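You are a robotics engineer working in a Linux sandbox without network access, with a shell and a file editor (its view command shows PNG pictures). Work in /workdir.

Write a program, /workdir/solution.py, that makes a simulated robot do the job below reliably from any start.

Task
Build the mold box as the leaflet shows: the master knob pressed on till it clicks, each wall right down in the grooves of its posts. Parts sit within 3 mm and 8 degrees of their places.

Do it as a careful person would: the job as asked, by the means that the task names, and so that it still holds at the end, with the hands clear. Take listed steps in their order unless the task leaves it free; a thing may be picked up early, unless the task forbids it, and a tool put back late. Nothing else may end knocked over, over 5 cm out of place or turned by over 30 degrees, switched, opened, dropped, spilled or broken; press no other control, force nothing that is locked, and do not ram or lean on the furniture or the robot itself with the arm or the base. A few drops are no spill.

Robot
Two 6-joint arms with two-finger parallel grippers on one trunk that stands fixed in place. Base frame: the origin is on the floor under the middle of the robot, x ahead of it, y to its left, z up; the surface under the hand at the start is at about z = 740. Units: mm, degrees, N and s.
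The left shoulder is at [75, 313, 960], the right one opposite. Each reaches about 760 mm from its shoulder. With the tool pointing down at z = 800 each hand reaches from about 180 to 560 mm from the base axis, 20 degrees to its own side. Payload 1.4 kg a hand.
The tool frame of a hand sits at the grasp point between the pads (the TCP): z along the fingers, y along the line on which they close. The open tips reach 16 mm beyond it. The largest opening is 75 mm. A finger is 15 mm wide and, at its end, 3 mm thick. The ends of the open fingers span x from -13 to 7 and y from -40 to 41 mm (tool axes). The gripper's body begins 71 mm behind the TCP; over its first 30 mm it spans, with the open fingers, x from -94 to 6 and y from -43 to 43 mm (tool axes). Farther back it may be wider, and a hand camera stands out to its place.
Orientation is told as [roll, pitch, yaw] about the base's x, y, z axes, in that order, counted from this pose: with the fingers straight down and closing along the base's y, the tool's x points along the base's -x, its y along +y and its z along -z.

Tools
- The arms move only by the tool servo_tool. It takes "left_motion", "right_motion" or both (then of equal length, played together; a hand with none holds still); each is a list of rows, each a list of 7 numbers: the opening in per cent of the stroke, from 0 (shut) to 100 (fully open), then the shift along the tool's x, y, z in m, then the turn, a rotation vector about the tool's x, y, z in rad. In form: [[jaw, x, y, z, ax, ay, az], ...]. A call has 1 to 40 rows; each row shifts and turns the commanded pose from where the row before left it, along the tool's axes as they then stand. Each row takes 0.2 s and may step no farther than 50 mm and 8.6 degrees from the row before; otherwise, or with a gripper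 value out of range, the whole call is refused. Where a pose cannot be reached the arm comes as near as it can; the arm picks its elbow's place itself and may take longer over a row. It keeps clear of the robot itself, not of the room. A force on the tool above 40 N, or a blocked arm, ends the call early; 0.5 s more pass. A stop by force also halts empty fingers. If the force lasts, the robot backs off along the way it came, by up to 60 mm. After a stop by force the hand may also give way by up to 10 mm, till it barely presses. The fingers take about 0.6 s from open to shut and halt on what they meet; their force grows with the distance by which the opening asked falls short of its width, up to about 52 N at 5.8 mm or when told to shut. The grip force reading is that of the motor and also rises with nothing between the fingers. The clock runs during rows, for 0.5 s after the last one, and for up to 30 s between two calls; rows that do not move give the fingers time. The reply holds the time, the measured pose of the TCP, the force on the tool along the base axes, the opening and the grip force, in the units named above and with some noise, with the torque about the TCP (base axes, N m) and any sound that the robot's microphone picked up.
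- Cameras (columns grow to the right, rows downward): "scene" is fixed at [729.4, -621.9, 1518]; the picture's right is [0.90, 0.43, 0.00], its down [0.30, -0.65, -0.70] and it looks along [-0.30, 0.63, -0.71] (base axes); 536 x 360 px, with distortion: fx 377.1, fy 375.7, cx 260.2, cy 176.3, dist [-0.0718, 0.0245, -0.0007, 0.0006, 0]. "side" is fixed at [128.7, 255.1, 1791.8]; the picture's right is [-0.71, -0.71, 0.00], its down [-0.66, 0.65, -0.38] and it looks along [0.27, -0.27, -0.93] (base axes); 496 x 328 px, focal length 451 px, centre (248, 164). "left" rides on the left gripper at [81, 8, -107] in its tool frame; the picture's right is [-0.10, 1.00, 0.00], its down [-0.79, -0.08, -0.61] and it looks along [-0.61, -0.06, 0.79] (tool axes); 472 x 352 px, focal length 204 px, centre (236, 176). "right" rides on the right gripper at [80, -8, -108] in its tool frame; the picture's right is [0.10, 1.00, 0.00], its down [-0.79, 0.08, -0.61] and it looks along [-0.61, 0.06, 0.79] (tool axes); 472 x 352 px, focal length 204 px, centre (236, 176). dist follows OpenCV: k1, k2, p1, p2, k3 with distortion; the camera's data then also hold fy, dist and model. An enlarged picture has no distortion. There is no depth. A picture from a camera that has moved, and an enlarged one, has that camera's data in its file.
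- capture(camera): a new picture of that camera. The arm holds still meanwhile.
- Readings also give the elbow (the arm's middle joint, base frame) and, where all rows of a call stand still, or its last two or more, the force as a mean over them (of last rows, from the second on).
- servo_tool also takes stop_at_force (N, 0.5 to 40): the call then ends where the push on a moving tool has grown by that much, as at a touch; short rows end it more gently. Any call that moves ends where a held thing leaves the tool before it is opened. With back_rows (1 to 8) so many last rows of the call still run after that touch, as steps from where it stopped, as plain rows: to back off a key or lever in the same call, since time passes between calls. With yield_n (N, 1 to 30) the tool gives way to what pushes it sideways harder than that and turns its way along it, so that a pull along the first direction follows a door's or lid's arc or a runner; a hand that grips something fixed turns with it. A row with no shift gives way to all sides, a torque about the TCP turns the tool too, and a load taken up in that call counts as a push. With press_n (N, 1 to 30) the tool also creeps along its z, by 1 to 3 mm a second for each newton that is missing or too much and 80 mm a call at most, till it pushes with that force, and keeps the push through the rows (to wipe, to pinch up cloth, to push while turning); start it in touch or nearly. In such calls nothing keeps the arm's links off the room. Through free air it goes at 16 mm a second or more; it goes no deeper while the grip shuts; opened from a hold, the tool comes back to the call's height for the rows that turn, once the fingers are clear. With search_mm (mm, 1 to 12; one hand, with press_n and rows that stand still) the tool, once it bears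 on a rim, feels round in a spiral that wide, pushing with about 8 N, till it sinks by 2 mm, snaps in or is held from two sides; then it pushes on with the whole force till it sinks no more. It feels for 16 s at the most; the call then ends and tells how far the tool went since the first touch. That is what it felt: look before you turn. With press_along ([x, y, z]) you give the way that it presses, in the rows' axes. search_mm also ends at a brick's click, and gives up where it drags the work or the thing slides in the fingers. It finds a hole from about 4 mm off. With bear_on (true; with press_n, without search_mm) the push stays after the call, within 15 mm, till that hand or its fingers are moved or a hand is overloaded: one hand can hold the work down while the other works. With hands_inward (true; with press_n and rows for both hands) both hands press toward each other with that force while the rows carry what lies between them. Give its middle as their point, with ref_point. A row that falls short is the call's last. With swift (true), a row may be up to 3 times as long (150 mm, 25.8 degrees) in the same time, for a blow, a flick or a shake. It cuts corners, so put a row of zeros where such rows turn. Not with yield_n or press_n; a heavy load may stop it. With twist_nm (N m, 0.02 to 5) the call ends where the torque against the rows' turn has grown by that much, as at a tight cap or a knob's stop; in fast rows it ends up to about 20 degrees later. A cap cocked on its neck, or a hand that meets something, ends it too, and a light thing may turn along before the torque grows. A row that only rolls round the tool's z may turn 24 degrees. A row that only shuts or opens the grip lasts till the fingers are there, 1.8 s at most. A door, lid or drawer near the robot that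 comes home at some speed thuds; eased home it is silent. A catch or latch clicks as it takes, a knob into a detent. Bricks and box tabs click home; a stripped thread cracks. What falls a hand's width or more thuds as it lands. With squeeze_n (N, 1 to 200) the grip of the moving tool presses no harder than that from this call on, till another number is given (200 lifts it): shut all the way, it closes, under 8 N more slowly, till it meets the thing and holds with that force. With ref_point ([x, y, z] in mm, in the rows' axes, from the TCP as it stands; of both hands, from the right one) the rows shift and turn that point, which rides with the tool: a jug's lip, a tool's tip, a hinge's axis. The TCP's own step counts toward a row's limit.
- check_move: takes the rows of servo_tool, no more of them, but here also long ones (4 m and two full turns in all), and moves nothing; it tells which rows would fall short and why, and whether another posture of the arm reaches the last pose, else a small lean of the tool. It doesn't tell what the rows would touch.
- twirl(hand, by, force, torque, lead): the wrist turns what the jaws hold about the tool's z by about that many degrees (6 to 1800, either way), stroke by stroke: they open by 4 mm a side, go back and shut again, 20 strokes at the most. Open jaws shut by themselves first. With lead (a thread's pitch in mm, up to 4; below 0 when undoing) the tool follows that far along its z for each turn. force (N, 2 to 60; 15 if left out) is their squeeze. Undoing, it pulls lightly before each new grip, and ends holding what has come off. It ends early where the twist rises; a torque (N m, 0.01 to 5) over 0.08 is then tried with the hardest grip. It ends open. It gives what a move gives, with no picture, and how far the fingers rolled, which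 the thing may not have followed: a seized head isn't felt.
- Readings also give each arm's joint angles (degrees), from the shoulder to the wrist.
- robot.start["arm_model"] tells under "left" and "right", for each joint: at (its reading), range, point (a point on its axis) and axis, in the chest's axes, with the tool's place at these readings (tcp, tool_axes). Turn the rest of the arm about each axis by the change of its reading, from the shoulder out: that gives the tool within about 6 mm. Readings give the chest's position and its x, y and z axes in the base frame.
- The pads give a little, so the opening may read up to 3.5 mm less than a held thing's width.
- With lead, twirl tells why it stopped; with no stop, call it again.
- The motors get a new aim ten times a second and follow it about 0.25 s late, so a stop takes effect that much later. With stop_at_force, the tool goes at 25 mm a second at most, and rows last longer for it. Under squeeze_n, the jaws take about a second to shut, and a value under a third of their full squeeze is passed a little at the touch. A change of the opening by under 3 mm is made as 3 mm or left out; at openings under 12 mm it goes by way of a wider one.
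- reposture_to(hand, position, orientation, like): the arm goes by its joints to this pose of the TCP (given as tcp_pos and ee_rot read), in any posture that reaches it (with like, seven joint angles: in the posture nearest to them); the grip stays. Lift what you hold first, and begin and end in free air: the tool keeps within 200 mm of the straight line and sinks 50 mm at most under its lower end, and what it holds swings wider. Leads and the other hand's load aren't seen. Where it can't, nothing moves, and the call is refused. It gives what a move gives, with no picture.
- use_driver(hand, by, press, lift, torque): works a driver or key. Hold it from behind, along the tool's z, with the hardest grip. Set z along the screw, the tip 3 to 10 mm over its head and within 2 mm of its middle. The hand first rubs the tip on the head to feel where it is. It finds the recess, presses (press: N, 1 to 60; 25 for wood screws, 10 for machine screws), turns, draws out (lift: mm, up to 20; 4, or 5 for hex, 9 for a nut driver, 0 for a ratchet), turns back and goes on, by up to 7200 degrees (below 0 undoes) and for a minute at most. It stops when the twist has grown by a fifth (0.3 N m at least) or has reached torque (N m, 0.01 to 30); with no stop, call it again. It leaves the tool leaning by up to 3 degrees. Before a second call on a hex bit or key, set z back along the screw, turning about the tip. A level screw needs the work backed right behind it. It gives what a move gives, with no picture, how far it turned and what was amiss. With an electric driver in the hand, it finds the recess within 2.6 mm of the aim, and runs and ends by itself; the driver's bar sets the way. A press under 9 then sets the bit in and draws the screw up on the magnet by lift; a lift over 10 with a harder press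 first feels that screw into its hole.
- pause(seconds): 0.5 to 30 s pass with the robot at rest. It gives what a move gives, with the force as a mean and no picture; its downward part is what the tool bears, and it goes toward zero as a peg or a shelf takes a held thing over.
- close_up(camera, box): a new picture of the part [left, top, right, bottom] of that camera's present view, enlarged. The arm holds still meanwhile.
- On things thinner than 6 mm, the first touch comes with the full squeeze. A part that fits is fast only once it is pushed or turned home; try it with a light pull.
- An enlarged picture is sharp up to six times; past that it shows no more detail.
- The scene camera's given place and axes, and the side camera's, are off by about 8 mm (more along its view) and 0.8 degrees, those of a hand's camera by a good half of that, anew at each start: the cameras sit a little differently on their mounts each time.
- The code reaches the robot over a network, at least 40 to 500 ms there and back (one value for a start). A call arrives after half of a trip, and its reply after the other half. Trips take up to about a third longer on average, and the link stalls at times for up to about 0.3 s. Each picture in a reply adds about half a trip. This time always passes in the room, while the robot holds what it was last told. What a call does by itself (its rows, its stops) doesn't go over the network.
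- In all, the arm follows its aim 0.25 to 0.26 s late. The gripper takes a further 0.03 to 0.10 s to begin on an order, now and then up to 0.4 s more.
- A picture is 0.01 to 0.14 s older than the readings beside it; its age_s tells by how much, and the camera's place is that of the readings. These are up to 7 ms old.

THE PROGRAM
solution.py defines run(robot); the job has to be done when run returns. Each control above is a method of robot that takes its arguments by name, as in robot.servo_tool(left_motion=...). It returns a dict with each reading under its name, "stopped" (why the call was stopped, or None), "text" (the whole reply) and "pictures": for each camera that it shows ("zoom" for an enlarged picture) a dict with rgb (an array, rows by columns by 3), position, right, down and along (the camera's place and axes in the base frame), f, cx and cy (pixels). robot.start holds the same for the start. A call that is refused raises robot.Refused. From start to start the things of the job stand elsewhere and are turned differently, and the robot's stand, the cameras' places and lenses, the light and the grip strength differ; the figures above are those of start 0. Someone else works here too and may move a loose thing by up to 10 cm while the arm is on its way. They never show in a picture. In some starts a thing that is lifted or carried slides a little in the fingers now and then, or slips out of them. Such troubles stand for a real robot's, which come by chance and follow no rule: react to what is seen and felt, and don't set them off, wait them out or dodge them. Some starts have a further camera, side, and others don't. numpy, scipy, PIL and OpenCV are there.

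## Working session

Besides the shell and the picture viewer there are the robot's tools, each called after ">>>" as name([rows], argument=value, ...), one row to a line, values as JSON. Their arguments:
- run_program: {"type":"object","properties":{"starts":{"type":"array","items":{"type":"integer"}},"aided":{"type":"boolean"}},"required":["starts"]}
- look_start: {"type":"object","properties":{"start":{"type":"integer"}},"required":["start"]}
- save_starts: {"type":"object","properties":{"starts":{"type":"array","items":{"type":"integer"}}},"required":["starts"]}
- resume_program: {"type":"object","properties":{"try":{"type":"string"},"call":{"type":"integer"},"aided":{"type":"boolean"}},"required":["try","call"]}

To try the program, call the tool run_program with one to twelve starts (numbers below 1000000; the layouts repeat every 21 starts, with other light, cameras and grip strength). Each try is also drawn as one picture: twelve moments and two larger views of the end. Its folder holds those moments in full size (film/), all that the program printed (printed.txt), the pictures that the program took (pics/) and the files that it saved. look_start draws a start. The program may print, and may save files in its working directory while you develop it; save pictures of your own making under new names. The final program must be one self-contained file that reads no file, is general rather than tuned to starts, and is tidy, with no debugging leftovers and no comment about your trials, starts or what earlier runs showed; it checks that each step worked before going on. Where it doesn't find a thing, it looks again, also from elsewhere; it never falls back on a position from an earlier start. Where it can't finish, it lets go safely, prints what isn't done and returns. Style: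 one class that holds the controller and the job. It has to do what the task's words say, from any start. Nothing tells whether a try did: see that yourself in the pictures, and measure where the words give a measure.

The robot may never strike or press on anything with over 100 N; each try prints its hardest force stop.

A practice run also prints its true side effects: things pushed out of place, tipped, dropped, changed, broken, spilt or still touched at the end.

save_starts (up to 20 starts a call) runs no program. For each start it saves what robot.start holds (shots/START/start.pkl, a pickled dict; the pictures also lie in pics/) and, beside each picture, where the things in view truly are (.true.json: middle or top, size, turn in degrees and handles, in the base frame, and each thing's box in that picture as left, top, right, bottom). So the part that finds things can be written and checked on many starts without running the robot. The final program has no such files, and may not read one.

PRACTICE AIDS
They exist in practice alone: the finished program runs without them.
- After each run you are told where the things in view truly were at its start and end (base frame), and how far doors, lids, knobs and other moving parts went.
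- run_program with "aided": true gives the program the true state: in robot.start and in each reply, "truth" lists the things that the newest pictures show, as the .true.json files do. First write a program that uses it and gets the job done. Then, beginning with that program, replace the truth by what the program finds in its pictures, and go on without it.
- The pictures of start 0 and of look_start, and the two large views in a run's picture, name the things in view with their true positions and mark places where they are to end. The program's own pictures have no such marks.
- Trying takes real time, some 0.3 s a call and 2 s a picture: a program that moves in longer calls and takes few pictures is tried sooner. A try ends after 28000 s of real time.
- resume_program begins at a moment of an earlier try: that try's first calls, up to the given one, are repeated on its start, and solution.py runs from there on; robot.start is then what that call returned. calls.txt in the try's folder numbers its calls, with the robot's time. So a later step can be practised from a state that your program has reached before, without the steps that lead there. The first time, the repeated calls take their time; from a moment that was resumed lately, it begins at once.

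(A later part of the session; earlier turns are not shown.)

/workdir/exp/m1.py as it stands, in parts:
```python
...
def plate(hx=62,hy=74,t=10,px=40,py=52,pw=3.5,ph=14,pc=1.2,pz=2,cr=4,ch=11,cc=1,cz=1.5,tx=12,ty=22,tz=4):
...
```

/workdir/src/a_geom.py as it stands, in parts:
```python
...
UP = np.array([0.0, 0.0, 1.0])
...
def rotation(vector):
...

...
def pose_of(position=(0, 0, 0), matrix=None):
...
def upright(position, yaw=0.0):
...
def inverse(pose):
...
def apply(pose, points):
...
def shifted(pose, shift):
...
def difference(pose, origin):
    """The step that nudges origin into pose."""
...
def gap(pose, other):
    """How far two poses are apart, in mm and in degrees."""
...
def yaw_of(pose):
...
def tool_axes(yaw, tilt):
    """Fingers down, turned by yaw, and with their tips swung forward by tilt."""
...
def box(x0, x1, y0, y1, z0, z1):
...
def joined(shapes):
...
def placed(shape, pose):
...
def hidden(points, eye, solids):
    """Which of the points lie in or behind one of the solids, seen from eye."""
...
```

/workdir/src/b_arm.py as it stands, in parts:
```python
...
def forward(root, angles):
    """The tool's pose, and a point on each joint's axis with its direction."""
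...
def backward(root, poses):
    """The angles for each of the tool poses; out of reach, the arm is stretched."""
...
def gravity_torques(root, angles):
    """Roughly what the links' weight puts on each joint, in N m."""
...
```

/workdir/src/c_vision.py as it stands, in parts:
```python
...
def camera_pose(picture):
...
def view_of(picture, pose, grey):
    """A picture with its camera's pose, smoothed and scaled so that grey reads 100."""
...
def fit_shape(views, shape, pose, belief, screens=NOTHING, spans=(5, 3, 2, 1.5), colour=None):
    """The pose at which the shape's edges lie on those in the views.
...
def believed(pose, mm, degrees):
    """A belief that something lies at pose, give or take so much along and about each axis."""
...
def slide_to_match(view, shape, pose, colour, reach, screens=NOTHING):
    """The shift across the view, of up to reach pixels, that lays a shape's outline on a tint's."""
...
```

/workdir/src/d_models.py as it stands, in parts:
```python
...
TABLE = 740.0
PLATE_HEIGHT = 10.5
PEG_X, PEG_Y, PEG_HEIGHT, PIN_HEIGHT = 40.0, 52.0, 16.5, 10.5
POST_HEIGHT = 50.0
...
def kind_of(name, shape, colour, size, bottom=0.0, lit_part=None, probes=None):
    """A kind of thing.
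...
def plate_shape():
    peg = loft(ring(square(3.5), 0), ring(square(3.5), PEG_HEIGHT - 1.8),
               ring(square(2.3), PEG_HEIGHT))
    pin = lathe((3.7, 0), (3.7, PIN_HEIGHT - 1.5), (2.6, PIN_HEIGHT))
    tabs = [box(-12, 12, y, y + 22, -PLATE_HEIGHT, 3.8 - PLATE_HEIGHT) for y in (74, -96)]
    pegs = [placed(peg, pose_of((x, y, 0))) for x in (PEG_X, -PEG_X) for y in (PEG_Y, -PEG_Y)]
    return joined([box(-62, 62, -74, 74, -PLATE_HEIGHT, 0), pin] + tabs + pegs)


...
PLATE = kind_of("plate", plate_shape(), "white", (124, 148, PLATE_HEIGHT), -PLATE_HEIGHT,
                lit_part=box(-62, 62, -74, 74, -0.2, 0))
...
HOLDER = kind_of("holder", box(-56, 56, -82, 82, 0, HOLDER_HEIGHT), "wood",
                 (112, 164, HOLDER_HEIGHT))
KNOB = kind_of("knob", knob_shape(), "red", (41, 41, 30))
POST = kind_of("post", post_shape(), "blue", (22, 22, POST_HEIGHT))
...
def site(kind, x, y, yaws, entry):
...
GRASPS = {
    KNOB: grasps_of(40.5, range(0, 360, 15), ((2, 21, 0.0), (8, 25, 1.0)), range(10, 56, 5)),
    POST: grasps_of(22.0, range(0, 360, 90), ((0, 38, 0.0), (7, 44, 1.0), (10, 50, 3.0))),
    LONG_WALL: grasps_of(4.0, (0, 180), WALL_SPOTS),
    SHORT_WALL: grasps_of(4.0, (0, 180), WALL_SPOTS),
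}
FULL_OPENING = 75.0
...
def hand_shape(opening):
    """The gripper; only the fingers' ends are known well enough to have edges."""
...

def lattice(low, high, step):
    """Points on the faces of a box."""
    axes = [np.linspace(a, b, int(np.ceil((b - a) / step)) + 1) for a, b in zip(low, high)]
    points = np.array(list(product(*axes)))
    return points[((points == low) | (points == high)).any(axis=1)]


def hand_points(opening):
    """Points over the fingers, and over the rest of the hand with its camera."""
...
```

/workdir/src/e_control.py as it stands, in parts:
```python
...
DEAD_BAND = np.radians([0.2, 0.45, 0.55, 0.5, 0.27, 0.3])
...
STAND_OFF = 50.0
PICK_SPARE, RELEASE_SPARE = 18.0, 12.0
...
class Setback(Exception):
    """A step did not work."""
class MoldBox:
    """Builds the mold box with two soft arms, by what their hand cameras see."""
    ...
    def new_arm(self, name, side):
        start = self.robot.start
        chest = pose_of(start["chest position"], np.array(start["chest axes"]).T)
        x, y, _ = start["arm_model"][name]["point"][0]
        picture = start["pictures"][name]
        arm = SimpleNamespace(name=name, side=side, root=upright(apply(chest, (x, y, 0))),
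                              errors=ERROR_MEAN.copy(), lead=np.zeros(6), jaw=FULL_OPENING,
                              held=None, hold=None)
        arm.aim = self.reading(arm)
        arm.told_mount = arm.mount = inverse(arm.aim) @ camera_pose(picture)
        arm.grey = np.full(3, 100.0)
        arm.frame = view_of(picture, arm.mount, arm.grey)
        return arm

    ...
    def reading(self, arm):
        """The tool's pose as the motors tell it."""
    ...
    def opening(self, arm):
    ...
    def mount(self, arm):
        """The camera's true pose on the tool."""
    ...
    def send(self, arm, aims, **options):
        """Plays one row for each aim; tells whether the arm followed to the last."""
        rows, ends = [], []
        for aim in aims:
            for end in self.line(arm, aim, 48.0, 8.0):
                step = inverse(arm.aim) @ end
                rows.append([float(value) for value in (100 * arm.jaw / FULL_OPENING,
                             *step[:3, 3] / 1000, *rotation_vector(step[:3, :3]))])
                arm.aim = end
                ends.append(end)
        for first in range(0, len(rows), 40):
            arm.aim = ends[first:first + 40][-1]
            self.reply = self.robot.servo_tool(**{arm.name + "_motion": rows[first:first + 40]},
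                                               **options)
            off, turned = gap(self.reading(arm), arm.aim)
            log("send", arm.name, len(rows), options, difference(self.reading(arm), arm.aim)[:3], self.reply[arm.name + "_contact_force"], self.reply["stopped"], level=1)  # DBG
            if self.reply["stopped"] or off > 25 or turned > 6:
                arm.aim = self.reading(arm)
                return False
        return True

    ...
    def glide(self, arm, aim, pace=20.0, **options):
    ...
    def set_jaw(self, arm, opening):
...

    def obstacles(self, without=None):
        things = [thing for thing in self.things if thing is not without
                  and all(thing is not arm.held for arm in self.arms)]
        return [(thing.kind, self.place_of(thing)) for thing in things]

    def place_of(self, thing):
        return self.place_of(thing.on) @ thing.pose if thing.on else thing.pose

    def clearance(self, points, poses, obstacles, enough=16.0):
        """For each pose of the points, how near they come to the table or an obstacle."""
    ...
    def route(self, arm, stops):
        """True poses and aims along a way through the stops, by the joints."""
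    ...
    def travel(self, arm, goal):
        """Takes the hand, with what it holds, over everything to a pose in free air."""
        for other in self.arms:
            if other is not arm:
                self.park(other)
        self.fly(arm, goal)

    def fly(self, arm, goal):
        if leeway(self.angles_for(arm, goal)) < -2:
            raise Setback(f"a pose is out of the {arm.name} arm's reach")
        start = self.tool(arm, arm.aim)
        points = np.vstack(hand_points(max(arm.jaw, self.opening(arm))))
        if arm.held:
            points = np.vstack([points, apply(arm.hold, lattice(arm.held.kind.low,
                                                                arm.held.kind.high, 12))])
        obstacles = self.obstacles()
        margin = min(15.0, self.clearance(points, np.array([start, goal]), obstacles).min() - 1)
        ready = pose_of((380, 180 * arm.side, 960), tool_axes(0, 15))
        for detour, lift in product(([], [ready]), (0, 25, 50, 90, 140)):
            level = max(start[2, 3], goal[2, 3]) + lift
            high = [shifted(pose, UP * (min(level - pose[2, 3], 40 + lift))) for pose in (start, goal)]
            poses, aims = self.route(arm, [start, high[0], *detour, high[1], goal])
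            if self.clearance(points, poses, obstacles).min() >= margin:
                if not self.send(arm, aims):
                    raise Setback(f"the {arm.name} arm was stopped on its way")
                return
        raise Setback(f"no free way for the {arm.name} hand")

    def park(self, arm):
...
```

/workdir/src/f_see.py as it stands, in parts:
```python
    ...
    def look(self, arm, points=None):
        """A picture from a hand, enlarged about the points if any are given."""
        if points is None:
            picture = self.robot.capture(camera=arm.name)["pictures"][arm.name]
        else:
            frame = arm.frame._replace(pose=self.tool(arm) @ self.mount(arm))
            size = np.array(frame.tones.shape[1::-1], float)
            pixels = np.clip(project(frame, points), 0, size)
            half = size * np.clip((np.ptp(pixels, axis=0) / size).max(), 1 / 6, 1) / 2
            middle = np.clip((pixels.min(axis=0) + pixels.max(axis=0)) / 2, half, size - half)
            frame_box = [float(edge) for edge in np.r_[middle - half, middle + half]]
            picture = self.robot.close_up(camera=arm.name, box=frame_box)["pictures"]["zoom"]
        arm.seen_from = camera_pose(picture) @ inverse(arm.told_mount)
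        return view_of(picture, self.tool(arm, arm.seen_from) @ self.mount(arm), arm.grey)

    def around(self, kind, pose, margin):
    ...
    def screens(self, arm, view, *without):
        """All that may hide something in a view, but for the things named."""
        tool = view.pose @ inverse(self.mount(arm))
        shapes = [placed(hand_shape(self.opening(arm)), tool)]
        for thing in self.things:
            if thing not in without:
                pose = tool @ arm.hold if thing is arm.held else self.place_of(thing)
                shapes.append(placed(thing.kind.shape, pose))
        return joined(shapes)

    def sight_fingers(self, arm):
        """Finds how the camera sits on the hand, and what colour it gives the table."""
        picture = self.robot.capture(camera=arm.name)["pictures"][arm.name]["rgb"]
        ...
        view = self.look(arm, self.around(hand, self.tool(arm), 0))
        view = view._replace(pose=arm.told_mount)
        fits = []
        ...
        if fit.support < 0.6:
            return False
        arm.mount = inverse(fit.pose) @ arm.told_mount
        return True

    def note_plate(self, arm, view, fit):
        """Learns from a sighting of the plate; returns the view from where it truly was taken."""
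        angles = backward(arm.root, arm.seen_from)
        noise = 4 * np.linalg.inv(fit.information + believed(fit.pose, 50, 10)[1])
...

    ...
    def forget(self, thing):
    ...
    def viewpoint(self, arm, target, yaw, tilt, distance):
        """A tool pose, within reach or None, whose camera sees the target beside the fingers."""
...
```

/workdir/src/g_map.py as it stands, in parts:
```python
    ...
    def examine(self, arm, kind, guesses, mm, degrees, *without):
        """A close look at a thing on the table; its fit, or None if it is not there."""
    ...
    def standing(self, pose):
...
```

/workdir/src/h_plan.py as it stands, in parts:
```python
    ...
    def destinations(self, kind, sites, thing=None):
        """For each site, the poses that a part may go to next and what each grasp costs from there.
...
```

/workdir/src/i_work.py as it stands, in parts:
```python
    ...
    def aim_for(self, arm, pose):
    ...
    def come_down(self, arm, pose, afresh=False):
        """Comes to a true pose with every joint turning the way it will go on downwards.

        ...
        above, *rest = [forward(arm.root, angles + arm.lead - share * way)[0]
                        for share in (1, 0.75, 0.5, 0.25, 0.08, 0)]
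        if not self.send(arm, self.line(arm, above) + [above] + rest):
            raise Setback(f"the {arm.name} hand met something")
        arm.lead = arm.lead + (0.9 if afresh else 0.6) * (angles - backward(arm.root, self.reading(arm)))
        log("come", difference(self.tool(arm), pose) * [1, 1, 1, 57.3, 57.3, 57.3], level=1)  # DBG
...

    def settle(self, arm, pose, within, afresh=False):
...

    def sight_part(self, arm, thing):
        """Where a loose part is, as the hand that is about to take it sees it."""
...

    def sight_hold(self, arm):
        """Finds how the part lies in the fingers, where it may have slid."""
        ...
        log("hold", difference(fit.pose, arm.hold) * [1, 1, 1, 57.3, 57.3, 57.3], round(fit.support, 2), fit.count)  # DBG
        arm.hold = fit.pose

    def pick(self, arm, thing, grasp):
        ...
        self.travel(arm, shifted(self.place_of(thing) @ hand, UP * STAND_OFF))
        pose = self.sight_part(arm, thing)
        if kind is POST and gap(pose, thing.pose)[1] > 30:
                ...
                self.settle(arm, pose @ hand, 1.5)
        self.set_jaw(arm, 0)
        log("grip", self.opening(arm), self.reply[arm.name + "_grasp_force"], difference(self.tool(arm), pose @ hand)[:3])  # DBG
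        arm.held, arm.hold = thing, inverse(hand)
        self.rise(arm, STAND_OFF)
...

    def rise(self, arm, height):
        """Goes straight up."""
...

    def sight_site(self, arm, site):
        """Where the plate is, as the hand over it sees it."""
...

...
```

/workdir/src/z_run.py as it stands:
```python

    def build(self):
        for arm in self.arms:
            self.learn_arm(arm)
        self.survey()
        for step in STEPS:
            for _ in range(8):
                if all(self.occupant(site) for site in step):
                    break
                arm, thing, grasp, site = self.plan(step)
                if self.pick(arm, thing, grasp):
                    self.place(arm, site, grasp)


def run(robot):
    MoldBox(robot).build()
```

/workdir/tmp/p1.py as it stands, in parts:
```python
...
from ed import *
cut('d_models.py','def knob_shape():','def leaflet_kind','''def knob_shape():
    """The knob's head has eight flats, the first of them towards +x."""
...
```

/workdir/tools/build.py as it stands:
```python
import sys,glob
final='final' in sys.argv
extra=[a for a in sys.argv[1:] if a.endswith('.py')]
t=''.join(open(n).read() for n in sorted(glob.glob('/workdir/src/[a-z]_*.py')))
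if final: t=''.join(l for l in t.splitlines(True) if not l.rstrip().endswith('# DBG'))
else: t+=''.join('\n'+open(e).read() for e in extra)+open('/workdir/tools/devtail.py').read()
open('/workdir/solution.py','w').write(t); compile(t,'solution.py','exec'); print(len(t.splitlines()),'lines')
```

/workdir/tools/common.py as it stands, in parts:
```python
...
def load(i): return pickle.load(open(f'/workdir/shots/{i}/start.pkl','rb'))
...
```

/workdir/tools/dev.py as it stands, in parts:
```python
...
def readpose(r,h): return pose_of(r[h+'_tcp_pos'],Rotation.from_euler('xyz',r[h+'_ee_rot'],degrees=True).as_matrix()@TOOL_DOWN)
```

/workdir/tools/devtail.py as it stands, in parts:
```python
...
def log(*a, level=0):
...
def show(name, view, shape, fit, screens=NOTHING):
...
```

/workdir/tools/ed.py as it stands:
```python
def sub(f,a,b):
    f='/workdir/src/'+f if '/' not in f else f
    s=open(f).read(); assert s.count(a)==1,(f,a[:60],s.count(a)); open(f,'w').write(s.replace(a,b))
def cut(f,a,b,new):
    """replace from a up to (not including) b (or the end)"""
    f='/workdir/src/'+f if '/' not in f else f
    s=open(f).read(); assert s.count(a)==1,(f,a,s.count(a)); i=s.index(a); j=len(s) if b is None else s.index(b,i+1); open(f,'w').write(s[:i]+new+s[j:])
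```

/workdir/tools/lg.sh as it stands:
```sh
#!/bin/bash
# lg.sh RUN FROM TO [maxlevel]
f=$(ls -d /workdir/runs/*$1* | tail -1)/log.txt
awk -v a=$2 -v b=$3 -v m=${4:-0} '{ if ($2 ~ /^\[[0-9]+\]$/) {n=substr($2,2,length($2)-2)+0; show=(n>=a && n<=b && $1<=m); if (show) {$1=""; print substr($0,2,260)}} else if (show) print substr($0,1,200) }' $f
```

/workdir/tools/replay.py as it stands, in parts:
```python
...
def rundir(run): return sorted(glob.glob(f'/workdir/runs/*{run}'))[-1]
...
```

View /workdir/tmp/b.png

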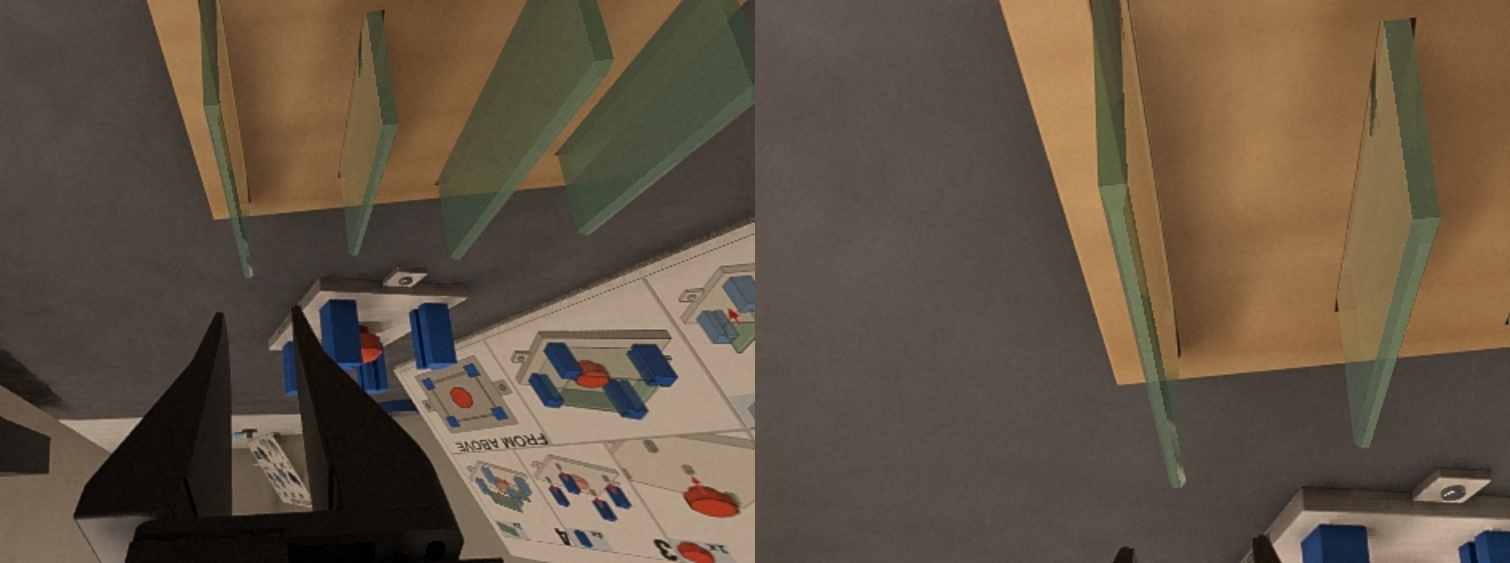

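```bash
cd /workdir && python3 - <<'E'
import sys; sys.path.insert(0,'/workdir/tools')
from ed import *
# readings alone give a picture's pose
sub('e_control.py','arm.told_mount = arm.mount = inverse','arm.mount = inverse')
sub('f_see.py','''        arm.seen_from = camera_pose(picture) @ inverse(arm.told_mount)
        return view_of(picture, self.tool(arm, arm.seen_from) @ self.mount(arm), arm.grey)''','''        return view_of(picture, self.tool(arm) @ self.mount(arm), arm.grey)''')
sub('f_see.py','view = view._replace(pose=arm.told_mount)','view = view._replace(pose=arm.frame.pose)')
sub('f_see.py','inverse(fit.pose) @ arm.told_mount','inverse(fit.pose) @ arm.frame.pose')
sub('f_see.py','backward(arm.root, arm.seen_from)','backward(arm.root, self.reading(arm))')
sub('e_control.py','if not self.send(arm, aims):','if not self.send(arm, aims + aims[-1:]):')
sub('i_work.py','for share in (1, 0.75, 0.5, 0.25, 0.08, 0)]','for share in (1, 0.75, 0.5, 0.25, 0.08, 0, 0)]')
sub('d_models.py','PLATE_HEIGHT = 10.5','PLATE_HEIGHT = 11.8')
sub('d_models.py','box(-62, 62, -74, 74, -PLATE_HEIGHT, 0), pin]','box(-62, 62, -74, 74, 1.2 - PLATE_HEIGHT, 0), pin]')
sub('d_models.py','box(-12, 12, y, y + 22, -PLATE_HEIGHT, 3.8 - PLATE_HEIGHT)','box(-12, 12, y, y + 22, 1.2 - PLATE_HEIGHT, 5 - PLATE_HEIGHT)')
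# the other arm as an obstacle and a screen
sub('d_models.py','def lattice(','''HAND = kind_of("hand", joined([box(-94, 9, -62, 62, -240, -62), box(-60, 9, -45, 45, -62, 16),
                               box(9, 102, -28, 28, -135, -92)]), "dark", (204, 124, 256), -240,
               probes=())
LINK = kind_of("link", box(-55, 55, -55, 55, -40, 300), "dark", (110, 110, 340), -40, probes=())


def lattice(''')
sub('e_control.py','''    def place_of(self, thing):''','''    def other(self, arm):
        return self.arms[1 - self.arms.index(arm)]

    def limbs(self, arm, tool):
        """An arm's hand, forearm and upper arm as obstacles, with its tool at a pose."""
        joints = forward(arm.root, backward(arm.root, tool))[1]
        links = [pose_of(first, Rotation.align_vectors([last - first], [UP])[0].as_matrix())
                 for first, last in zip(joints[1:3], joints[2:4])]
        return [(HAND, tool)] + [(LINK, link) for link in links]

    def place_of(self, thing):''')
sub('e_control.py','''        for other in self.arms:
            if other is not arm:
                self.park(other)
        self.fly(arm, goal)''','''        self.park(self.other(arm))
        self.fly(arm, goal)''')
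sub('e_control.py','''        obstacles = self.obstacles()
        margin''','''        obstacles = self.obstacles() + self.limbs(self.other(arm), self.tool(self.other(arm)))
        margin''')
cut('f_see.py','''        tool = view.pose @ inverse(self.mount(arm))''','    def sight_fingers','''        shapes = []
        for hand in self.arms:
            tool = view.pose @ inverse(self.mount(arm)) if hand is arm else self.tool(hand)
            shapes.append(placed(hand_shape(self.opening(hand)), tool))
            if hand.held and hand.held not in without:
                shapes.append(placed(hand.held.kind.shape, tool @ hand.hold))
        return joined(shapes + [placed(kind.shape, pose) for kind, pose in self.obstacles(*without)])

''')
cut('e_control.py','    def obstacles(','    def other(','''    def obstacles(self, *without):
        """The things that no hand holds, but for those named."""
        without += tuple(arm.held for arm in self.arms)
        return [(thing.kind, self.place_of(thing)) for thing in self.things if thing not in without]

''')
cut('i_work.py','    def sight_part(','    def sight_hold(','''    def assembly(self, base):
        """A thing and all that stands on it: the things, and their joint shape."""
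        parts = [thing for thing in self.things
                 if thing.on is base and all(thing is not arm.held for arm in self.arms)]
        shape = joined([base.kind.shape] + [placed(part.kind.shape, part.pose) for part in parts])
        return [base] + parts, shape

    def sight_holder(self, arm, holder, pose):
        things, shape = self.assembly(holder)
        view = self.look(arm, self.around(HOLDER, shifted(pose, UP * 20), 25))
        screens = self.screens(arm, view, *things)
        belief = believed(pose, (5, 5, 2), (0.5, 0.5, 2))
        start = shifted(pose, slide_to_match(view, HOLDER.shape, pose, HOLDER.colour, 15, screens))
        fit = max((fit_shape([view], shape, guess, belief, screens, (10, 6, 4, 3, 2, 1.5))
                   for guess in (pose, start)), key=merit_of)
        show("holder", view, shape, fit, screens)  # DBG
        return fit if fit.support > 0.55 and fit.count > 60 else None

    def sight_part(self, arm, thing, pose, mm):
        """Where a loose part is, as the hand that is about to take it sees it."""
        kind = thing.kind
        if thing.on:
            fit = self.sight_holder(arm, thing.on, pose @ inverse(thing.pose))
            fit = fit and fit._replace(pose=fit.pose @ thing.pose)
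        else:
            turns = {POST: (0, 90, 180, 270), KNOB: (0, 15, -15)}.get(kind, (0,))
            fit = self.examine(arm, kind, [pose @ upright((0, 0, 0), turn) for turn in turns],
                               mm, 8, thing)
        if fit is None:
            self.forget(thing.on or thing)
            raise Setback(f"the {kind.name} is not where it was")
        log("part", kind.name, difference(fit.pose, pose) * [1, 1, 1, 57.3, 57.3, 57.3], round(fit.support, 2))  # DBG
        return upright(fit.pose[:3, 3], yaw_of(fit.pose))

''')
cut('i_work.py','        pose = self.sight_part(arm, thing)','        self.set_jaw(arm, 0)','''        pose = self.sight_part(arm, thing, self.place_of(thing), 10)
        if kind is POST and gap(pose, thing.pose)[1] > 30:
            thing.pose = self.standing(pose)
            return False
        if kind is KNOB:
            hand = upright((0, 0, 0), yaw_of(thing.pose) - yaw_of(pose)) @ hand
        self.come_down(arm, shifted(pose @ hand, UP * 30), afresh=True)
        self.settle(arm, pose @ hand, 1.5)
        pose = self.sight_part(arm, thing, pose, 3)
        if max(gap(self.tool(arm), pose @ hand)) > 2.0:
            self.settle(arm, pose @ hand, 1.5)
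''')
sub('i_work.py','arm.held, arm.hold = thing, inverse(hand)','arm.held, arm.hold = thing, inverse(self.tool(arm)) @ pose')
cut('i_work.py','    def sight_site(',None,'''    def watch(self, arm, tool, target):
        """Brings the other hand to where it sees the face of a wall that this one holds."""
        watcher = self.other(arm)
        limbs = self.limbs(arm, tool) + self.limbs(arm, shifted(tool, UP * -POST_HEIGHT))
        screens = joined([placed(hand_shape(4), tool)] + [placed(kind.shape, pose) for kind, pose
                         in self.obstacles() + limbs[1:3] if kind.colour != "green"])
        corners = apply(target, [(x, 0, z) for x in (-30, 30) for z in (3, 25)])
        points, options = np.vstack(hand_points(FULL_OPENING)), []
        for yaw, tilt, distance in product(range(-150, 151, 15), (15, 30, 45), (270, 330)):
            pose = self.viewpoint(watcher, target[:3, 3], yaw, tilt, distance)
            if pose is not None:
                eye = apply(pose, watcher.mount[:3, 3])
                facing = abs((eye - target[:3, 3]) @ target[:3, 1]) / distance
                room = self.clearance(points, pose[None], self.obstacles() + limbs, 70)[0]
                if room > 35:
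                    options.append((facing + room / 200 - distance / 1000
                                    - hidden(corners, eye, screens.solids).mean(), pose))
        log("watch", len(options), max(o[0] for o in options))  # DBG
        self.fly(watcher, max(options, key=lambda option: option[0])[1])

    def sight_site(self, arm, points):
        """A view of the points, with its camera placed by the plate and all that stands on it."""
        things, shape = self.assembly(self.plate)
        view = self.look(arm, points)
        screens = self.screens(arm, view, *things)
        fit = fit_shape([view], shape, self.plate.pose, believed(self.plate.pose, 3, 0.4),
                        screens, (8, 5, 3, 2, 1.5))
        show("site", view, shape, fit, screens)  # DBG
        log("site", arm.name, difference(fit.pose, self.plate.pose) * [1, 1, 1, 57.3, 57.3, 57.3], round(fit.support, 2), fit.count, level=1)  # DBG
        return view._replace(pose=self.plate.pose @ inverse(fit.pose) @ view.pose)

    def sight_held(self, arm):
        """Where the part in a hand truly is over the plate."""
        thing = arm.held
        self.sight_hold(arm)
        view = self.sight_site(arm, self.around(PLATE, self.plate.pose, 5) if thing.kind in (KNOB, POST) else
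                               self.around(thing.kind, shifted(self.tool(arm) @ arm.hold, UP * -25), 25))
        tool = view.pose @ inverse(self.mount(arm))
        pose = tool @ arm.hold
        if thing.kind not in (KNOB, POST):
            side = self.sight_site(self.other(arm), self.around(thing.kind, shifted(pose, UP * -15), 22))
            own = arm.close_view._replace(pose=view.pose)
            screens = self.screens(arm, view, thing)
            fit = fit_shape([own, side], thing.kind.shape, pose, believed(pose, 3, 3), screens,
                            (12, 8, 5, 3, 2, 1.5))
            show("both", side, thing.kind.shape, fit, screens)  # DBG
            show("both", own, thing.kind.shape, fit, screens)  # DBG
            log("both", difference(inverse(tool) @ fit.pose, arm.hold) * [1, 1, 1, 57.3, 57.3, 57.3], round(fit.support, 2), fit.count)  # DBG
            pose, arm.hold = fit.pose, inverse(tool) @ fit.pose
        return pose

    def place(self, arm, site, grasp):
        thing = arm.held
        (poses, costs), = self.destinations(thing.kind, [site], thing)
        index = costs[:, self.arms.index(arm), grasp].argmin()
        seat = poses[index]
        if index >= len(site.poses):
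            goal = seat @ inverse(arm.hold)
            self.travel(arm, shifted(goal, UP * 25))
            self.settle(arm, shifted(goal, UP * 6), 1.5, afresh=True)
            self.send(arm, [self.aim_for(arm, shifted(goal, UP * z)) for z in (3, 0, -2, -4)])
            thing.pose, thing.on = seat, None
        else:
            if thing.kind is KNOB:
                seat = seat @ upright((0, 0, 0), yaw_of(GRASPS[KNOB].poses[grasp] @ arm.hold))
            self.travel(arm, shifted(seat @ inverse(arm.hold), UP * (site.entry + 25)))
            if thing.kind not in (KNOB, POST):
                self.watch(arm, shifted(seat @ inverse(arm.hold), UP * site.entry), shifted(seat, UP * site.entry))
            for attempt in range(5):
                pose = self.sight_held(arm)
                miss = difference(inverse(seat) @ pose, np.eye(4))
                log("miss", miss * [1, 1, 1, 57.3, 57.3, 57.3])  # DBG
                goal = self.tool(arm) @ inverse(pose) @ seat
                goal = self.tool(arm) @ arm.hold @ inverse(pose) @ seat @ inverse(arm.hold)
                if attempt == 4 or attempt and np.hypot(*miss[:2]) < 0.6:
                    break
                self.settle(arm, shifted(goal, UP * (site.entry + 4)), 0.6, attempt == 0)
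            for z in list(np.arange(site.entry - 6, 0, -15)) + [-3]:
                self.glide(arm, self.aim_for(arm, shifted(goal, UP * z)), pace=3)
                step = difference(inverse(seat) @ self.tool(arm) @ inverse(goal) @ seat, np.eye(4)) * [1, 1, 1, 57.3, 57.3, 57.3]
                log("down", z, step, self.reply[arm.name + "_contact_force"])  # DBG
                if step[2] - z > 5:
                    break
            along = [float(v) for v in arm.aim[:3, :3].T @ -UP]
            if step[2] > 5:
                log("blocked", difference(inverse(seat) @ self.sight_held(arm), np.eye(4)) * [1, 1, 1, 57.3, 57.3, 57.3])  # DBG
                self.send(arm, [arm.aim] * 5, press_n=10, press_along=along, search_mm=3)
                log("search", difference(self.tool(arm), goal) * [1, 1, 1, 57.3, 57.3, 57.3], remarks(self.reply))  # DBG
            if thing.kind is KNOB:
                for force in (15, 22, 30):
                    self.send(arm, [arm.aim] * 8, press_n=force, press_along=along)
                    log("press", force, difference(self.tool(arm), goal) * [1, 1, 1, 57.3, 57.3, 57.3], self.reply[arm.name + "_mean force"], remarks(self.reply))  # DBG
                    if "click" in self.reply["text"]:
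                        break
            log("seated", difference(inverse(seat) @ self.sight_held(arm), np.eye(4)) * [1, 1, 1, 57.3, 57.3, 57.3])  # DBG
            thing.pose, thing.on = inverse(self.plate.pose) @ seat, self.plate
        self.send(arm, [self.aim_for(arm, self.tool(arm))] * 2)
        self.set_jaw(arm, GRASPS[thing.kind].widths[grasp] + RELEASE_SPARE)
        log("opened", difference(self.tool(arm), goal)[:3], self.reply[arm.name + "_contact_force"])  # DBG
        arm.held = None
        self.rise(arm, STAND_OFF)
''')
sub('i_work.py','''                goal = self.tool(arm) @ inverse(pose) @ seat
''','')
sub('i_work.py','        arm.hold = fit.pose\n','        arm.hold, arm.close_view = fit.pose, view\n')
sub('e_control.py','''            if self.reply["stopped"] or off > 25''','''            if remarks(self.reply): log("remark", remarks(self.reply))  # DBG
            if self.reply["stopped"] or off > 25''')
open('tools/devtail.py','a').write('''
def remarks(reply):
    return [l for l in reply["text"].splitlines() if not l.startswith(("left_", "right_", "time", "chest", "left joints", "right joints"))]
''')
E
sed -i 's/^                arm, thing, grasp, site = self.plan(step)/                arm, thing, grasp, site = self.plan(step)/' src/z_run.py; python3 tools/build.py
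```

```text
1482 lines
```

>>> run_program(starts=[0])

```text
start 0: the program ran to its end; ended at 188 s after 99 calls; force stops 0; side effects: none; picture: runs/017_start0/film.png
truly, at the start (base frame, mm): corner post middle [370.0, -3.0, 765.0], turned 109.0 degrees; corner post middle [462.0, -73.0, 765.0], turned -79.0 degrees; corner post middle [415.0, -132.0, 765.0], turned 91.0 degrees; corner post middle [613.0, -291.0, 765.0], turned 82.0 degrees; long mold wall middle [367.0, 267.0, 769.0], turned -72.0 degrees; short mold wall middle [409.0, 281.0, 769.0], turned -72.0 degrees; long mold wall middle [451.0, 294.0, 769.0], turned -72.0 degrees; short mold wall middle [493.0, 307.0, 769.0], turned -72.0 degrees; master knob middle [618.0, -132.0, 755.0], turned 66.0 degrees; wall holder middle [430.0, 287.0, 748.0], turned -72.0 degrees
truly, at the end (base frame, mm): corner post middle [370.0, -3.0, 765.0], turned 109.0 degrees; corner post middle [462.0, -73.0, 765.0], turned -79.0 degrees; corner post middle [415.0, -132.0, 765.0], turned 91.0 degrees; corner post middle [613.0, -291.0, 765.0], turned 82.0 degrees; long mold wall middle [367.0, 267.0, 769.0], turned -72.0 degrees; short mold wall middle [409.0, 281.0, 769.0], turned -72.0 degrees; long mold wall middle [451.0, 294.0, 769.0], turned -72.0 degrees; short mold wall middle [493.0, 307.0, 769.0], turned -72.0 degrees; master knob middle [519.0, 50.0, 767.0], turned 91.0 degrees; wall holder middle [430.0, 287.0, 748.0], turned -72.0 degrees
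EXC   File "solution.py", line 864, in fly
    raise Setback(f"the {arm.name} arm was stopped on its way")
<run_path>.Setback: the right arm was stopped on its way
```

```bash
cd /workdir && tools/lg.sh 017 56 1000 0 | grep -v -E "hold|opened|part|grip" | cut -c1-230 | head -120
```

```text
[69] miss [-3.08 -1.24 34.72 -0.73 0.3 -0.78]
[74] miss [-0.97 -2.4 11.92 -0.27 0.16 -0.83]
[79] miss [ 0.92 -0.49 15.75 0.07 -0.14 -0.4 ]
[84] miss [-1.45 1.28 11.64 0.39 0.41 0.29]
[88] miss [-0.57 -0.43 13.73 -0.4 0.22 -0.16]
[89] down 4.5 [ 0.72 -0.24 5.05 -0.21 -0.14 -0.02] [2.9, 1.5, 0.9]
[90] down -3 [ 0.94 -0.1 1.46 -0.18 -0.24 -0.02] [7.6, 4.5, 1.4]
[91] press 15 [ 0.93 0.38 -0.77 0.1 -0.44 -0.02] [0.92, -0.02, 9.22] []
[92] press 22 [ 0.53 0.68 -3.25 0.09 -0.3 -0.08] [-7.37, -6.31, 16.9] []
[93] remark ['heard: snap']
[93] press 30 [ 0.46 0.5 -5.32 -0.19 0.11 0.06] [-12.44, -10.18, 24.97] ['heard: snap']
[95] seated [-0.03 -0.12 0.73 0.57 -1.85 -0.14]
[98] plan post 0.18 left 117
[99] Traceback (most recent call last):
  File "solution.py", line 1472, in run
    try: _real_run(_Recorder(robot))
         ~~~~~~~~~^^^^^^^^^^^^^^^^^^
  File "solution.py", line 1448, in run
    MoldBox(robot).build()
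    ~~~~~~~~~~~~~~~~~~~~^^
  File "solution.py", line 1443, in build
    if self.pick(arm, thing, grasp):
       ~~~~~~~~~^^^^^^^^^^^^^^^^^^^
  File "solution.py", line 1303, in pick
    self.travel(arm, shifted(self.place_of(thing) @ hand, UP * STAND_OFF))
    ~~~~~~~~~~~^^^^^^^^^^^^^^^^^^^^^^^^^^^^^^^^^^^^^^^^^^^^^^^^^^^^^^^^^^^
  File "solution.py", line 844, in travel
    self.park(self.other(arm))
    ~~~~~~~~~^^^^^^^^^^^^^^^^^
  File "solution.py", line 871, in park
    self.fly(arm, aside)
    ~~~~~~~~^^^^^^^^^^^^
  File "solution.py", line 864, in fly
    raise Setback(f"the {arm.name} arm was stopped on its way")
<run_path>.Setback: the right arm was stopped on its way

[99] cpu 16.32
```

```bash
cd /workdir && tools/lg.sh 017 69 99 1 | grep -E "send|come|rise" | cut -c1-200; python3 - <<'E'
import pickle
s,c=pickle.load(open('/workdir/runs/017_start0/calls.pkl','rb'))
for i in (90,92,98): print([l for l in c[i][2]['text'].splitlines() if not l.startswith(('left','chest'))])
E
```

```text
[70] send right 8 {} [ 0.71 -0.91 2.66] [6.8, 3.6, -1.4] None
[70] come [-2.37 -0.01 -4.2 -0.17 0.47 0.47]
[71] send right 9 {} [ 1.06 -2.18 1.65] [-1.5, -1.9, 0.0] None
[71] come [-0.01 -1.34 -1.55 -0.17 0.07 -0.04]
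[72] send right 9 {} [-0.05 -2.62 -0.61] [0.5, 0.0, -0.9] None
[72] come [-1.21 -1.03 -2.93 -0.31 0.08 -0.38]
[75] send right 9 {} [ 2.19 -1.23 4.07] [7.9, 4.6, 0.2] None
[75] come [ 1.66 0.88 3.35 0.1 -0.28 -0.1 ]
[76] send right 9 {} [ 0.39 -2.4 -0.21] [-4.3, -3.4, -0.6] None
[76] come [-1.24 -0.87 -2.94 -0.17 0.27 0.08]
[77] send right 9 {} [ 1.93 -1.48 2.08] [1.9, 0.3, 0.1] None
[77] come [ 0.96 0.48 0.98 0.16 -0.08 -0.22]
[80] send right 9 {} [ 2.2 -1.53 4.72] [0.5, 0.8, 0.7] None
[80] come [ 0.56 0.07 2.94 0. -0.21 0.12]
[81] send right 9 {} [ 2.44 -0.71 4.48] [10.4, 5.9, -0.5] None
[81] come [ 0.37 0.77 0.83 -0.07 -0.14 -0.08]
[82] send right 9 {} [ 0.75 -1.17 1.08] [-8.9, -7.2, 0.7] None
[82] come [-1.62 -0.19 -3.08 -0.08 0.39 0.28]
[85] send right 9 {} [ 1.57 -1.92 1.14] [1.4, 1.4, 0.6] None
[85] come [ 0.06 -0.9 -1.27 0.14 0.15 -0.22]
[86] send right 9 {} [ 1.3 -1.8 1.25] [-5.4, -3.7, 0.4] None
[86] come [-0.31 -0.29 -0.47 -0.26 0.17 -0.04]
[89] send right 4 {} [ 2.23 -1.36 2.1 ] [2.9, 1.5, 0.9] None
[90] send right 3 {} [ 2.36 -1.14 6.01] [7.6, 4.5, 1.4] None
[91] send right 8 {'press_n': 15, 'press_along': [0.4065918873107197, -0.011549157036435245, 0.913536892601965]} [ 2.56 -1.14 3.81] [4.5, 2.7, 10.0] None
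[92] send right 8 {'press_n': 22, 'press_along': [0.4065918873107197, -0.011549157036435245, 0.913536892601965]} [ 2.16 -0.84 1.31] [-4.9, -4.9, 19.4] None
[93] send right 8 {'press_n': 30, 'press_along': [0.4065918873107197, -0.011549157036435245, 0.913536892601965]} [ 2.06 -1.04 -0.79] [-8.2, -6.8, 26.8] None
[96] send right 2 {} [ 1.5 -1.45 1.33] [-12.4, -10.5, 26.3] None
[97] send right 3 {} [ 1.2 -3.65 4.73] [2.6, 2.6, -0.5] None
[98] send right 6 {} [ 3.41 -1.24 -61.58] [3.8, 3.4, 7.8] None
[98] rise [ 1.78 2.03 -4.89 0.15 -0.95 -0.53]
[99] send right 30 {} [ 9.56 -3.57 -27.81] [1.8, -0.4, 0.7] None
['time: 167.7', 'right_tcp_pos: [515.5, 53.1, 777.3]', 'right_ee_rot: [0.3, -24.3, 45.3]', 'right_contact_force: [4.5, 2.7, 10.0]', 'right_mean force: [0.92, -0.02, 9.22]', 'right_ft_torque: [-0.11, 0.08, -0.06]', 'right_gripper_width: 39.9', 'right_grasp_force: 52.0', 'right_joint angles: [37.3, 70.1, 0.0, 41.7, 44.1, 86.4, -7.3]', 'right_elbow: [273.0, -137.1, 1050.0]', "right joints allow a turn about the tool's z of: [130.0, -110.0]"]
['time: 172.8', 'right_tcp_pos: [515.0, 53.2, 772.7]', 'right_ee_rot: [0.5, -23.7, 45.3]', 'right_contact_force: [-8.2, -6.8, 26.8]', 'right_mean force: [-12.44, -10.18, 24.97]', 'right_ft_torque: [0.07, -0.5, 0.06]', 'right_gripper_width: 39.9', 'right_grasp_force: 52.0', 'right_joint angles: [37.3, 71.7, 0.0, 39.5, 45.4, 86.3, -7.3]', 'right_elbow: [275.1, -135.8, 1042.9]', "right joints allow a turn about the tool's z of: [130.0, -110.0]", 'heard: snap']
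['time: 187.4', 'right_tcp_pos: [293.3, -453.7, 950.6]', 'right_ee_rot: [-0.4, -4.0, 0.5]', 'right_contact_force: [1.8, -0.4, 0.7]', 'right_mean force: [4.54, -1.51, 1.49]', 'right_ft_torque: [0.01, -0.01, -0.03]', 'right_gripper_width: 52.9', 'right_grasp_force: 0.0', 'right_joint angles: [-29.8, 6.7, 0.0, 103.6, 66.1, 88.3, -30.2]', 'right_elbow: [104.0, -325.0, 1222.1]', "right joints allow a turn about the tool's z of: [160.0, -90.0]"]
```

```bash
cd /workdir && cat > exp/m12.py <<'E'
import sys; sys.path.insert(0,'/workdir/tools')
from replay import *
for run,upto in (('017_start0',90),('016_start0',87),('015_start0',99),('012_start19',99),('012_start11',99)):
    start,calls=pickle.load(open(rundir(run)+'/calls.pkl','rb'))
    h='right'; root=upright((60,-300,960.)); aim=readpose(start,h); L=[];T=[];G=[]
    for n,kw,r in calls[:upto]:
        if n=='servo_tool' and h+'_motion' in kw:
            for row in kw[h+'_motion']: aim=aim@pose_of(np.array(row[1:4])*1000,rotation(row[4:]))
            R=readpose(r,h); q=backward(root,R); tool,P,A=forward(root,q)
            J=np.c_[np.cross(A,tool[:3,3]-P)/1000,A]
            T.append(J@np.r_[r[h+'_contact_force'],r[h+'_ft_torque']]); L.append(q-backward(root,aim)); G.append(gravity_torques(root,q))
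    L,T,G=map(np.array,(L,T,G))
    print(run,len(L),'k',np.array([np.polyfit(L[:,j],T[:,j],1)[0] for j in range(6)]),'corr',np.array([np.corrcoef(L[:,j],T[:,j])[0,1] for j in range(6)]),'tau std',T.std(0),'lag std',np.degrees(L.std(0)))
start,calls=pickle.load(open(rundir('017_start0')+'/calls.pkl','rb'))
for i in (89,90,91,92,95,96,97):
    r=calls[i][2]; R=readpose(r,'right'); q=backward(root,R); tool,P,A=forward(root,q); J=np.c_[np.cross(A,tool[:3,3]-P)/1000,A]
    print(i+1,np.degrees(q),J@np.r_[r['right_contact_force'],r['right_ft_torque']],R[:3,3])
E
python3 exp/m12.py
```

```text
017_start0 29 k [49.    3.1  17.94  6.47  2.37 10.11] corr [0.29 0.02 0.13 0.04 0.1  0.44] tau std [0.32 0.94 1.54 1.42 0.1  0.08] lag std [0.11 0.3  0.64 0.44 0.23 0.2 ]
016_start0 26 k [25.12 24.04 -4.22  5.55  2.88 12.18] corr [ 0.16  0.27 -0.04  0.03  0.08  0.51] tau std [0.34 1.05 1.7  1.53 0.11 0.1 ] lag std [0.12 0.68 0.81 0.55 0.18 0.23]
015_start0 26 k [  1.07  70.84  70.01 -26.75   9.61  -0.63] corr [ 0.01  0.55  0.26 -0.12  0.35 -0.02] tau std [0.33 0.86 1.54 1.14 0.12 0.13] lag std [0.13 0.38 0.33 0.29 0.26 0.22]
012_start19 14 k [ 6.24  8.71 -7.98 45.95  0.38 -4.86] corr [ 0.08  0.12 -0.07  0.36  0.01 -0.28] tau std [0.33 0.55 1.24 1.04 0.12 0.09] lag std [0.25 0.45 0.63 0.46 0.23 0.29]
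012_start11 8 k [ 32.8    6.75  95.83 -34.47   4.99  12.9 ] corr [ 0.23  0.05  0.48 -0.23  0.16  0.65] tau std [0.31 0.6  1.09 0.75 0.13 0.1 ] lag std [0.12 0.24 0.31 0.29 0.24 0.29]
90 [ 37.33  70.36 -49.37 -44.85   3.54   7.29] [-0.65 -2.33 -2.76 -2.14 -0.19  0.08] [515.3  53.1 779.5]
91 [ 37.31  70.2  -48.5  -45.76   3.58   7.3 ] [-0.42 -6.39 -4.37 -1.69 -0.12  0.01] [515.5  53.1 777.3]
92 [ 37.33  70.51 -48.55 -45.9    3.61   7.18] [-0.49 -9.5  -4.07  0.53 -0.08  0.02] [515.1  53.4 774.8]
93 [ 37.31  71.53 -50.23 -44.73   3.7    7.33] [ -0.14 -13.35  -5.75   0.6   -0.13   0.12] [515.   53.2 772.7]
96 [ 37.33  71.93 -51.03 -44.13   3.66   7.32] [ -0.39 -12.22  -4.29   1.78  -0.14   0.05] [514.9  53.3 772.5]
97 [ 37.2   71.31 -50.62 -43.73   3.63   7.54] [ 0.27 -0.38 -0.82 -0.83  0.05  0.01] [514.6  51.1 775.9]
98 [ 37.42  71.21 -49.12 -46.02   2.93   7.01] [ 0.05 -5.14 -3.62 -1.49 -0.26 -0.02] [516.4  53.2 771.1]
```

```bash
cd /workdir && cat > exp/x2.py <<'E'
def _build(self):
    arm=self.arms[0]; rng=np.random.default_rng(0)
    P=pose_of((520,20,850),tool_axes(20,28))
    poses,aims=self.route(arm,[self.tool(arm),shifted(P,UP*120),P]); self.send(arm,aims)
    F=lambda q: forward(arm.root,q)[0]
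    sense=np.array([1,1,1,-1,1,1])
    for prof in ((1,1,.7,.4,.15,0),(1,1,.5,0),(1,1,0),(2,2,1,0),(3,3,2,1,0),(1,1,.5,-.15,0),(2,2,1,-.25,0),(2,2,1,-.5,0),(1,1,-1,-1,.6,.6,-.35,-.35,.15,.15,0),(1,-1,.85,-.7,.55,-.4,.25,-.1,0),(.6,.6,0),(1,1,.9,.8,.7,.6,.5,.4,.3,.2,.1,0)):
        L=[];X=[]
        for k in range(14):
            Q=shifted(P,rng.normal(0,1.5,3)); q0=backward(arm.root,Q)
            self.send(arm,[F(q0-s*4*DEAD_BAND*sense) for s in prof+(0,)]); L.append(np.degrees(backward(arm.root,self.reading(arm))-q0)); X.append(difference(self.reading(arm),Q)[:3])
        log(prof,'mean',np.mean(L,0),'std',np.std(L,0),'xyz',np.mean(X,0).round(1),np.std(X,0))
MoldBox.build=_build
E
python3 tools/build.py exp/x2.py
```

```text
1496 lines
```

>>> run_program(starts=[0])

```text
start 0: the program ran to its end; ended at 420 s after 169 calls; force stops 0; side effects: none; picture: runs/018_start0/film.png
truly, at the start (base frame, mm): corner post middle [370.0, -3.0, 765.0], turned 109.0 degrees; corner post middle [462.0, -73.0, 765.0], turned -79.0 degrees; corner post middle [415.0, -132.0, 765.0], turned 91.0 degrees; corner post middle [613.0, -291.0, 765.0], turned 82.0 degrees; long mold wall middle [367.0, 267.0, 769.0], turned -72.0 degrees; short mold wall middle [409.0, 281.0, 769.0], turned -72.0 degrees; long mold wall middle [451.0, 294.0, 769.0], turned -72.0 degrees; short mold wall middle [493.0, 307.0, 769.0], turned -72.0 degrees; master knob middle [618.0, -132.0, 755.0], turned 66.0 degrees; wall holder middle [430.0, 287.0, 748.0], turned -72.0 degrees
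truly, at the end (base frame, mm): corner post middle [370.0, -3.0, 765.0], turned 109.0 degrees; corner post middle [462.0, -73.0, 765.0], turned -79.0 degrees; corner post middle [415.0, -132.0, 765.0], turned 91.0 degrees; corner post middle [613.0, -291.0, 765.0], turned 82.0 degrees; long mold wall middle [367.0, 267.0, 769.0], turned -72.0 degrees; short mold wall middle [409.0, 281.0, 769.0], turned -72.0 degrees; long mold wall middle [451.0, 294.0, 769.0], turned -72.0 degrees; short mold wall middle [493.0, 307.0, 769.0], turned -72.0 degrees; master knob middle [618.0, -132.0, 755.0], turned 66.0 degrees; leaflet middle [778.0, 65.0, 873.0], turned -94.0 degrees; wall holder middle [430.0, 287.0, 748.0], turned -72.0 degrees
```

```bash
cd /workdir && tools/lg.sh 018 0 1000 0
```

```text
[15] (1, 1, 0.7, 0.4, 0.15, 0) mean [-0.21 -0.39 0.06 0.04 -0.17 -0.29] std [0.05 0.14 0.23 0.2 0.08 0.06] xyz [ 1.6 -1.7 3.3] [0.47 0.51 0.95]
[29] (1, 1, 0.5, 0) mean [-0.27 -0.56 -0. 0.11 -0.1 -0.35] std [0.05 0.17 0.39 0.29 0.08 0.09] xyz [ 2.1 -1.8 5.2] [0.53 0.56 1.07]
[43] (1, 1, 0) mean [-0.3 -0.69 0.03 0.16 -0.14 -0.21] std [0.05 0.23 0.44 0.3 0.12 0.11] xyz [ 2.3 -2.3 6.2] [0.64 0.49 1.12]
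[57] (2, 2, 1, 0) mean [-0.27 -0.62 0.01 0.18 -0.2 -0.39] std [0.08 0.25 0.4 0.29 0.16 0.13] xyz [ 2. -2.1 5.6] [0.67 0.39 1.28]
[71] (3, 3, 2, 1, 0) mean [-0.3 -0.6 0.14 0.26 -0.05 -0.31] std [0.05 0.25 0.47 0.32 0.1 0.11] xyz [ 1.2 -2.7 4.5] [0.41 0.47 0.7 ]
[85] (1, 1, 0.5, -0.15, 0) mean [-0.28 -0.51 0.26 -0.1 -0.1 -0.09] std [0.06 0.18 0.39 0.31 0.06 0.08] xyz [ 1.8 -2.3 3.4] [0.54 0.38 1. ]
[99] (2, 2, 1, -0.25, 0) mean [-0.24 -0.5 0.54 -0.25 -0.08 -0.11] std [0.05 0.16 0.18 0.09 0.08 0.1 ] xyz [ 1. -2.3 2. ] [0.34 0.51 1.1 ]
[113] (2, 2, 1, -0.5, 0) mean [-0.17 -0.42 0.93 -0.52 0.03 -0.08] std [0.05 0.19 0.23 0.23 0.11 0.06] xyz [-0.2 -2. -0.6] [0.43 0.51 1.75]
[127] (1, 1, -1, -1, 0.6, 0.6, -0.35, -0.35, 0.15, 0.15, 0) mean [-0.14 -0.22 0.57 -0.33 0.14 -0.05] std [0.05 0.18 0.44 0.3 0.1 0.09] xyz [-0.1 -1.2 -0.8] [0.54 0.63 1.42]
[141] (1, -1, 0.85, -0.7, 0.55, -0.4, 0.25, -0.1, 0) mean [-0.17 0.13 0.04 0.05 0.16 0.04] std [0.04 0.28 0.5 0.28 0.06 0.09] xyz [ 0.2 -1.4 -1.5] [0.68 0.57 1.6 ]
[155] (0.6, 0.6, 0) mean [-0.28 0.12 -0.76 0.51 -0.03 -0.21] std [0.09 0.21 0.42 0.33 0.09 0.09] xyz [ 2.4 -1.5 2.5] [0.9 0.8 2.41]
[169] (1, 1, 0.9, 0.8, 0.7, 0.6, 0.5, 0.4, 0.3, 0.2, 0.1, 0) mean [-0.43 -0.61 0.37 0.2 -0.06 -0.04] std [0.09 0.47 0.82 0.41 0.09 0.2 ] xyz [ 1.3 -4.3 3.4] [0.72 1.49 1.04]
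[169] cpu 1.14
```

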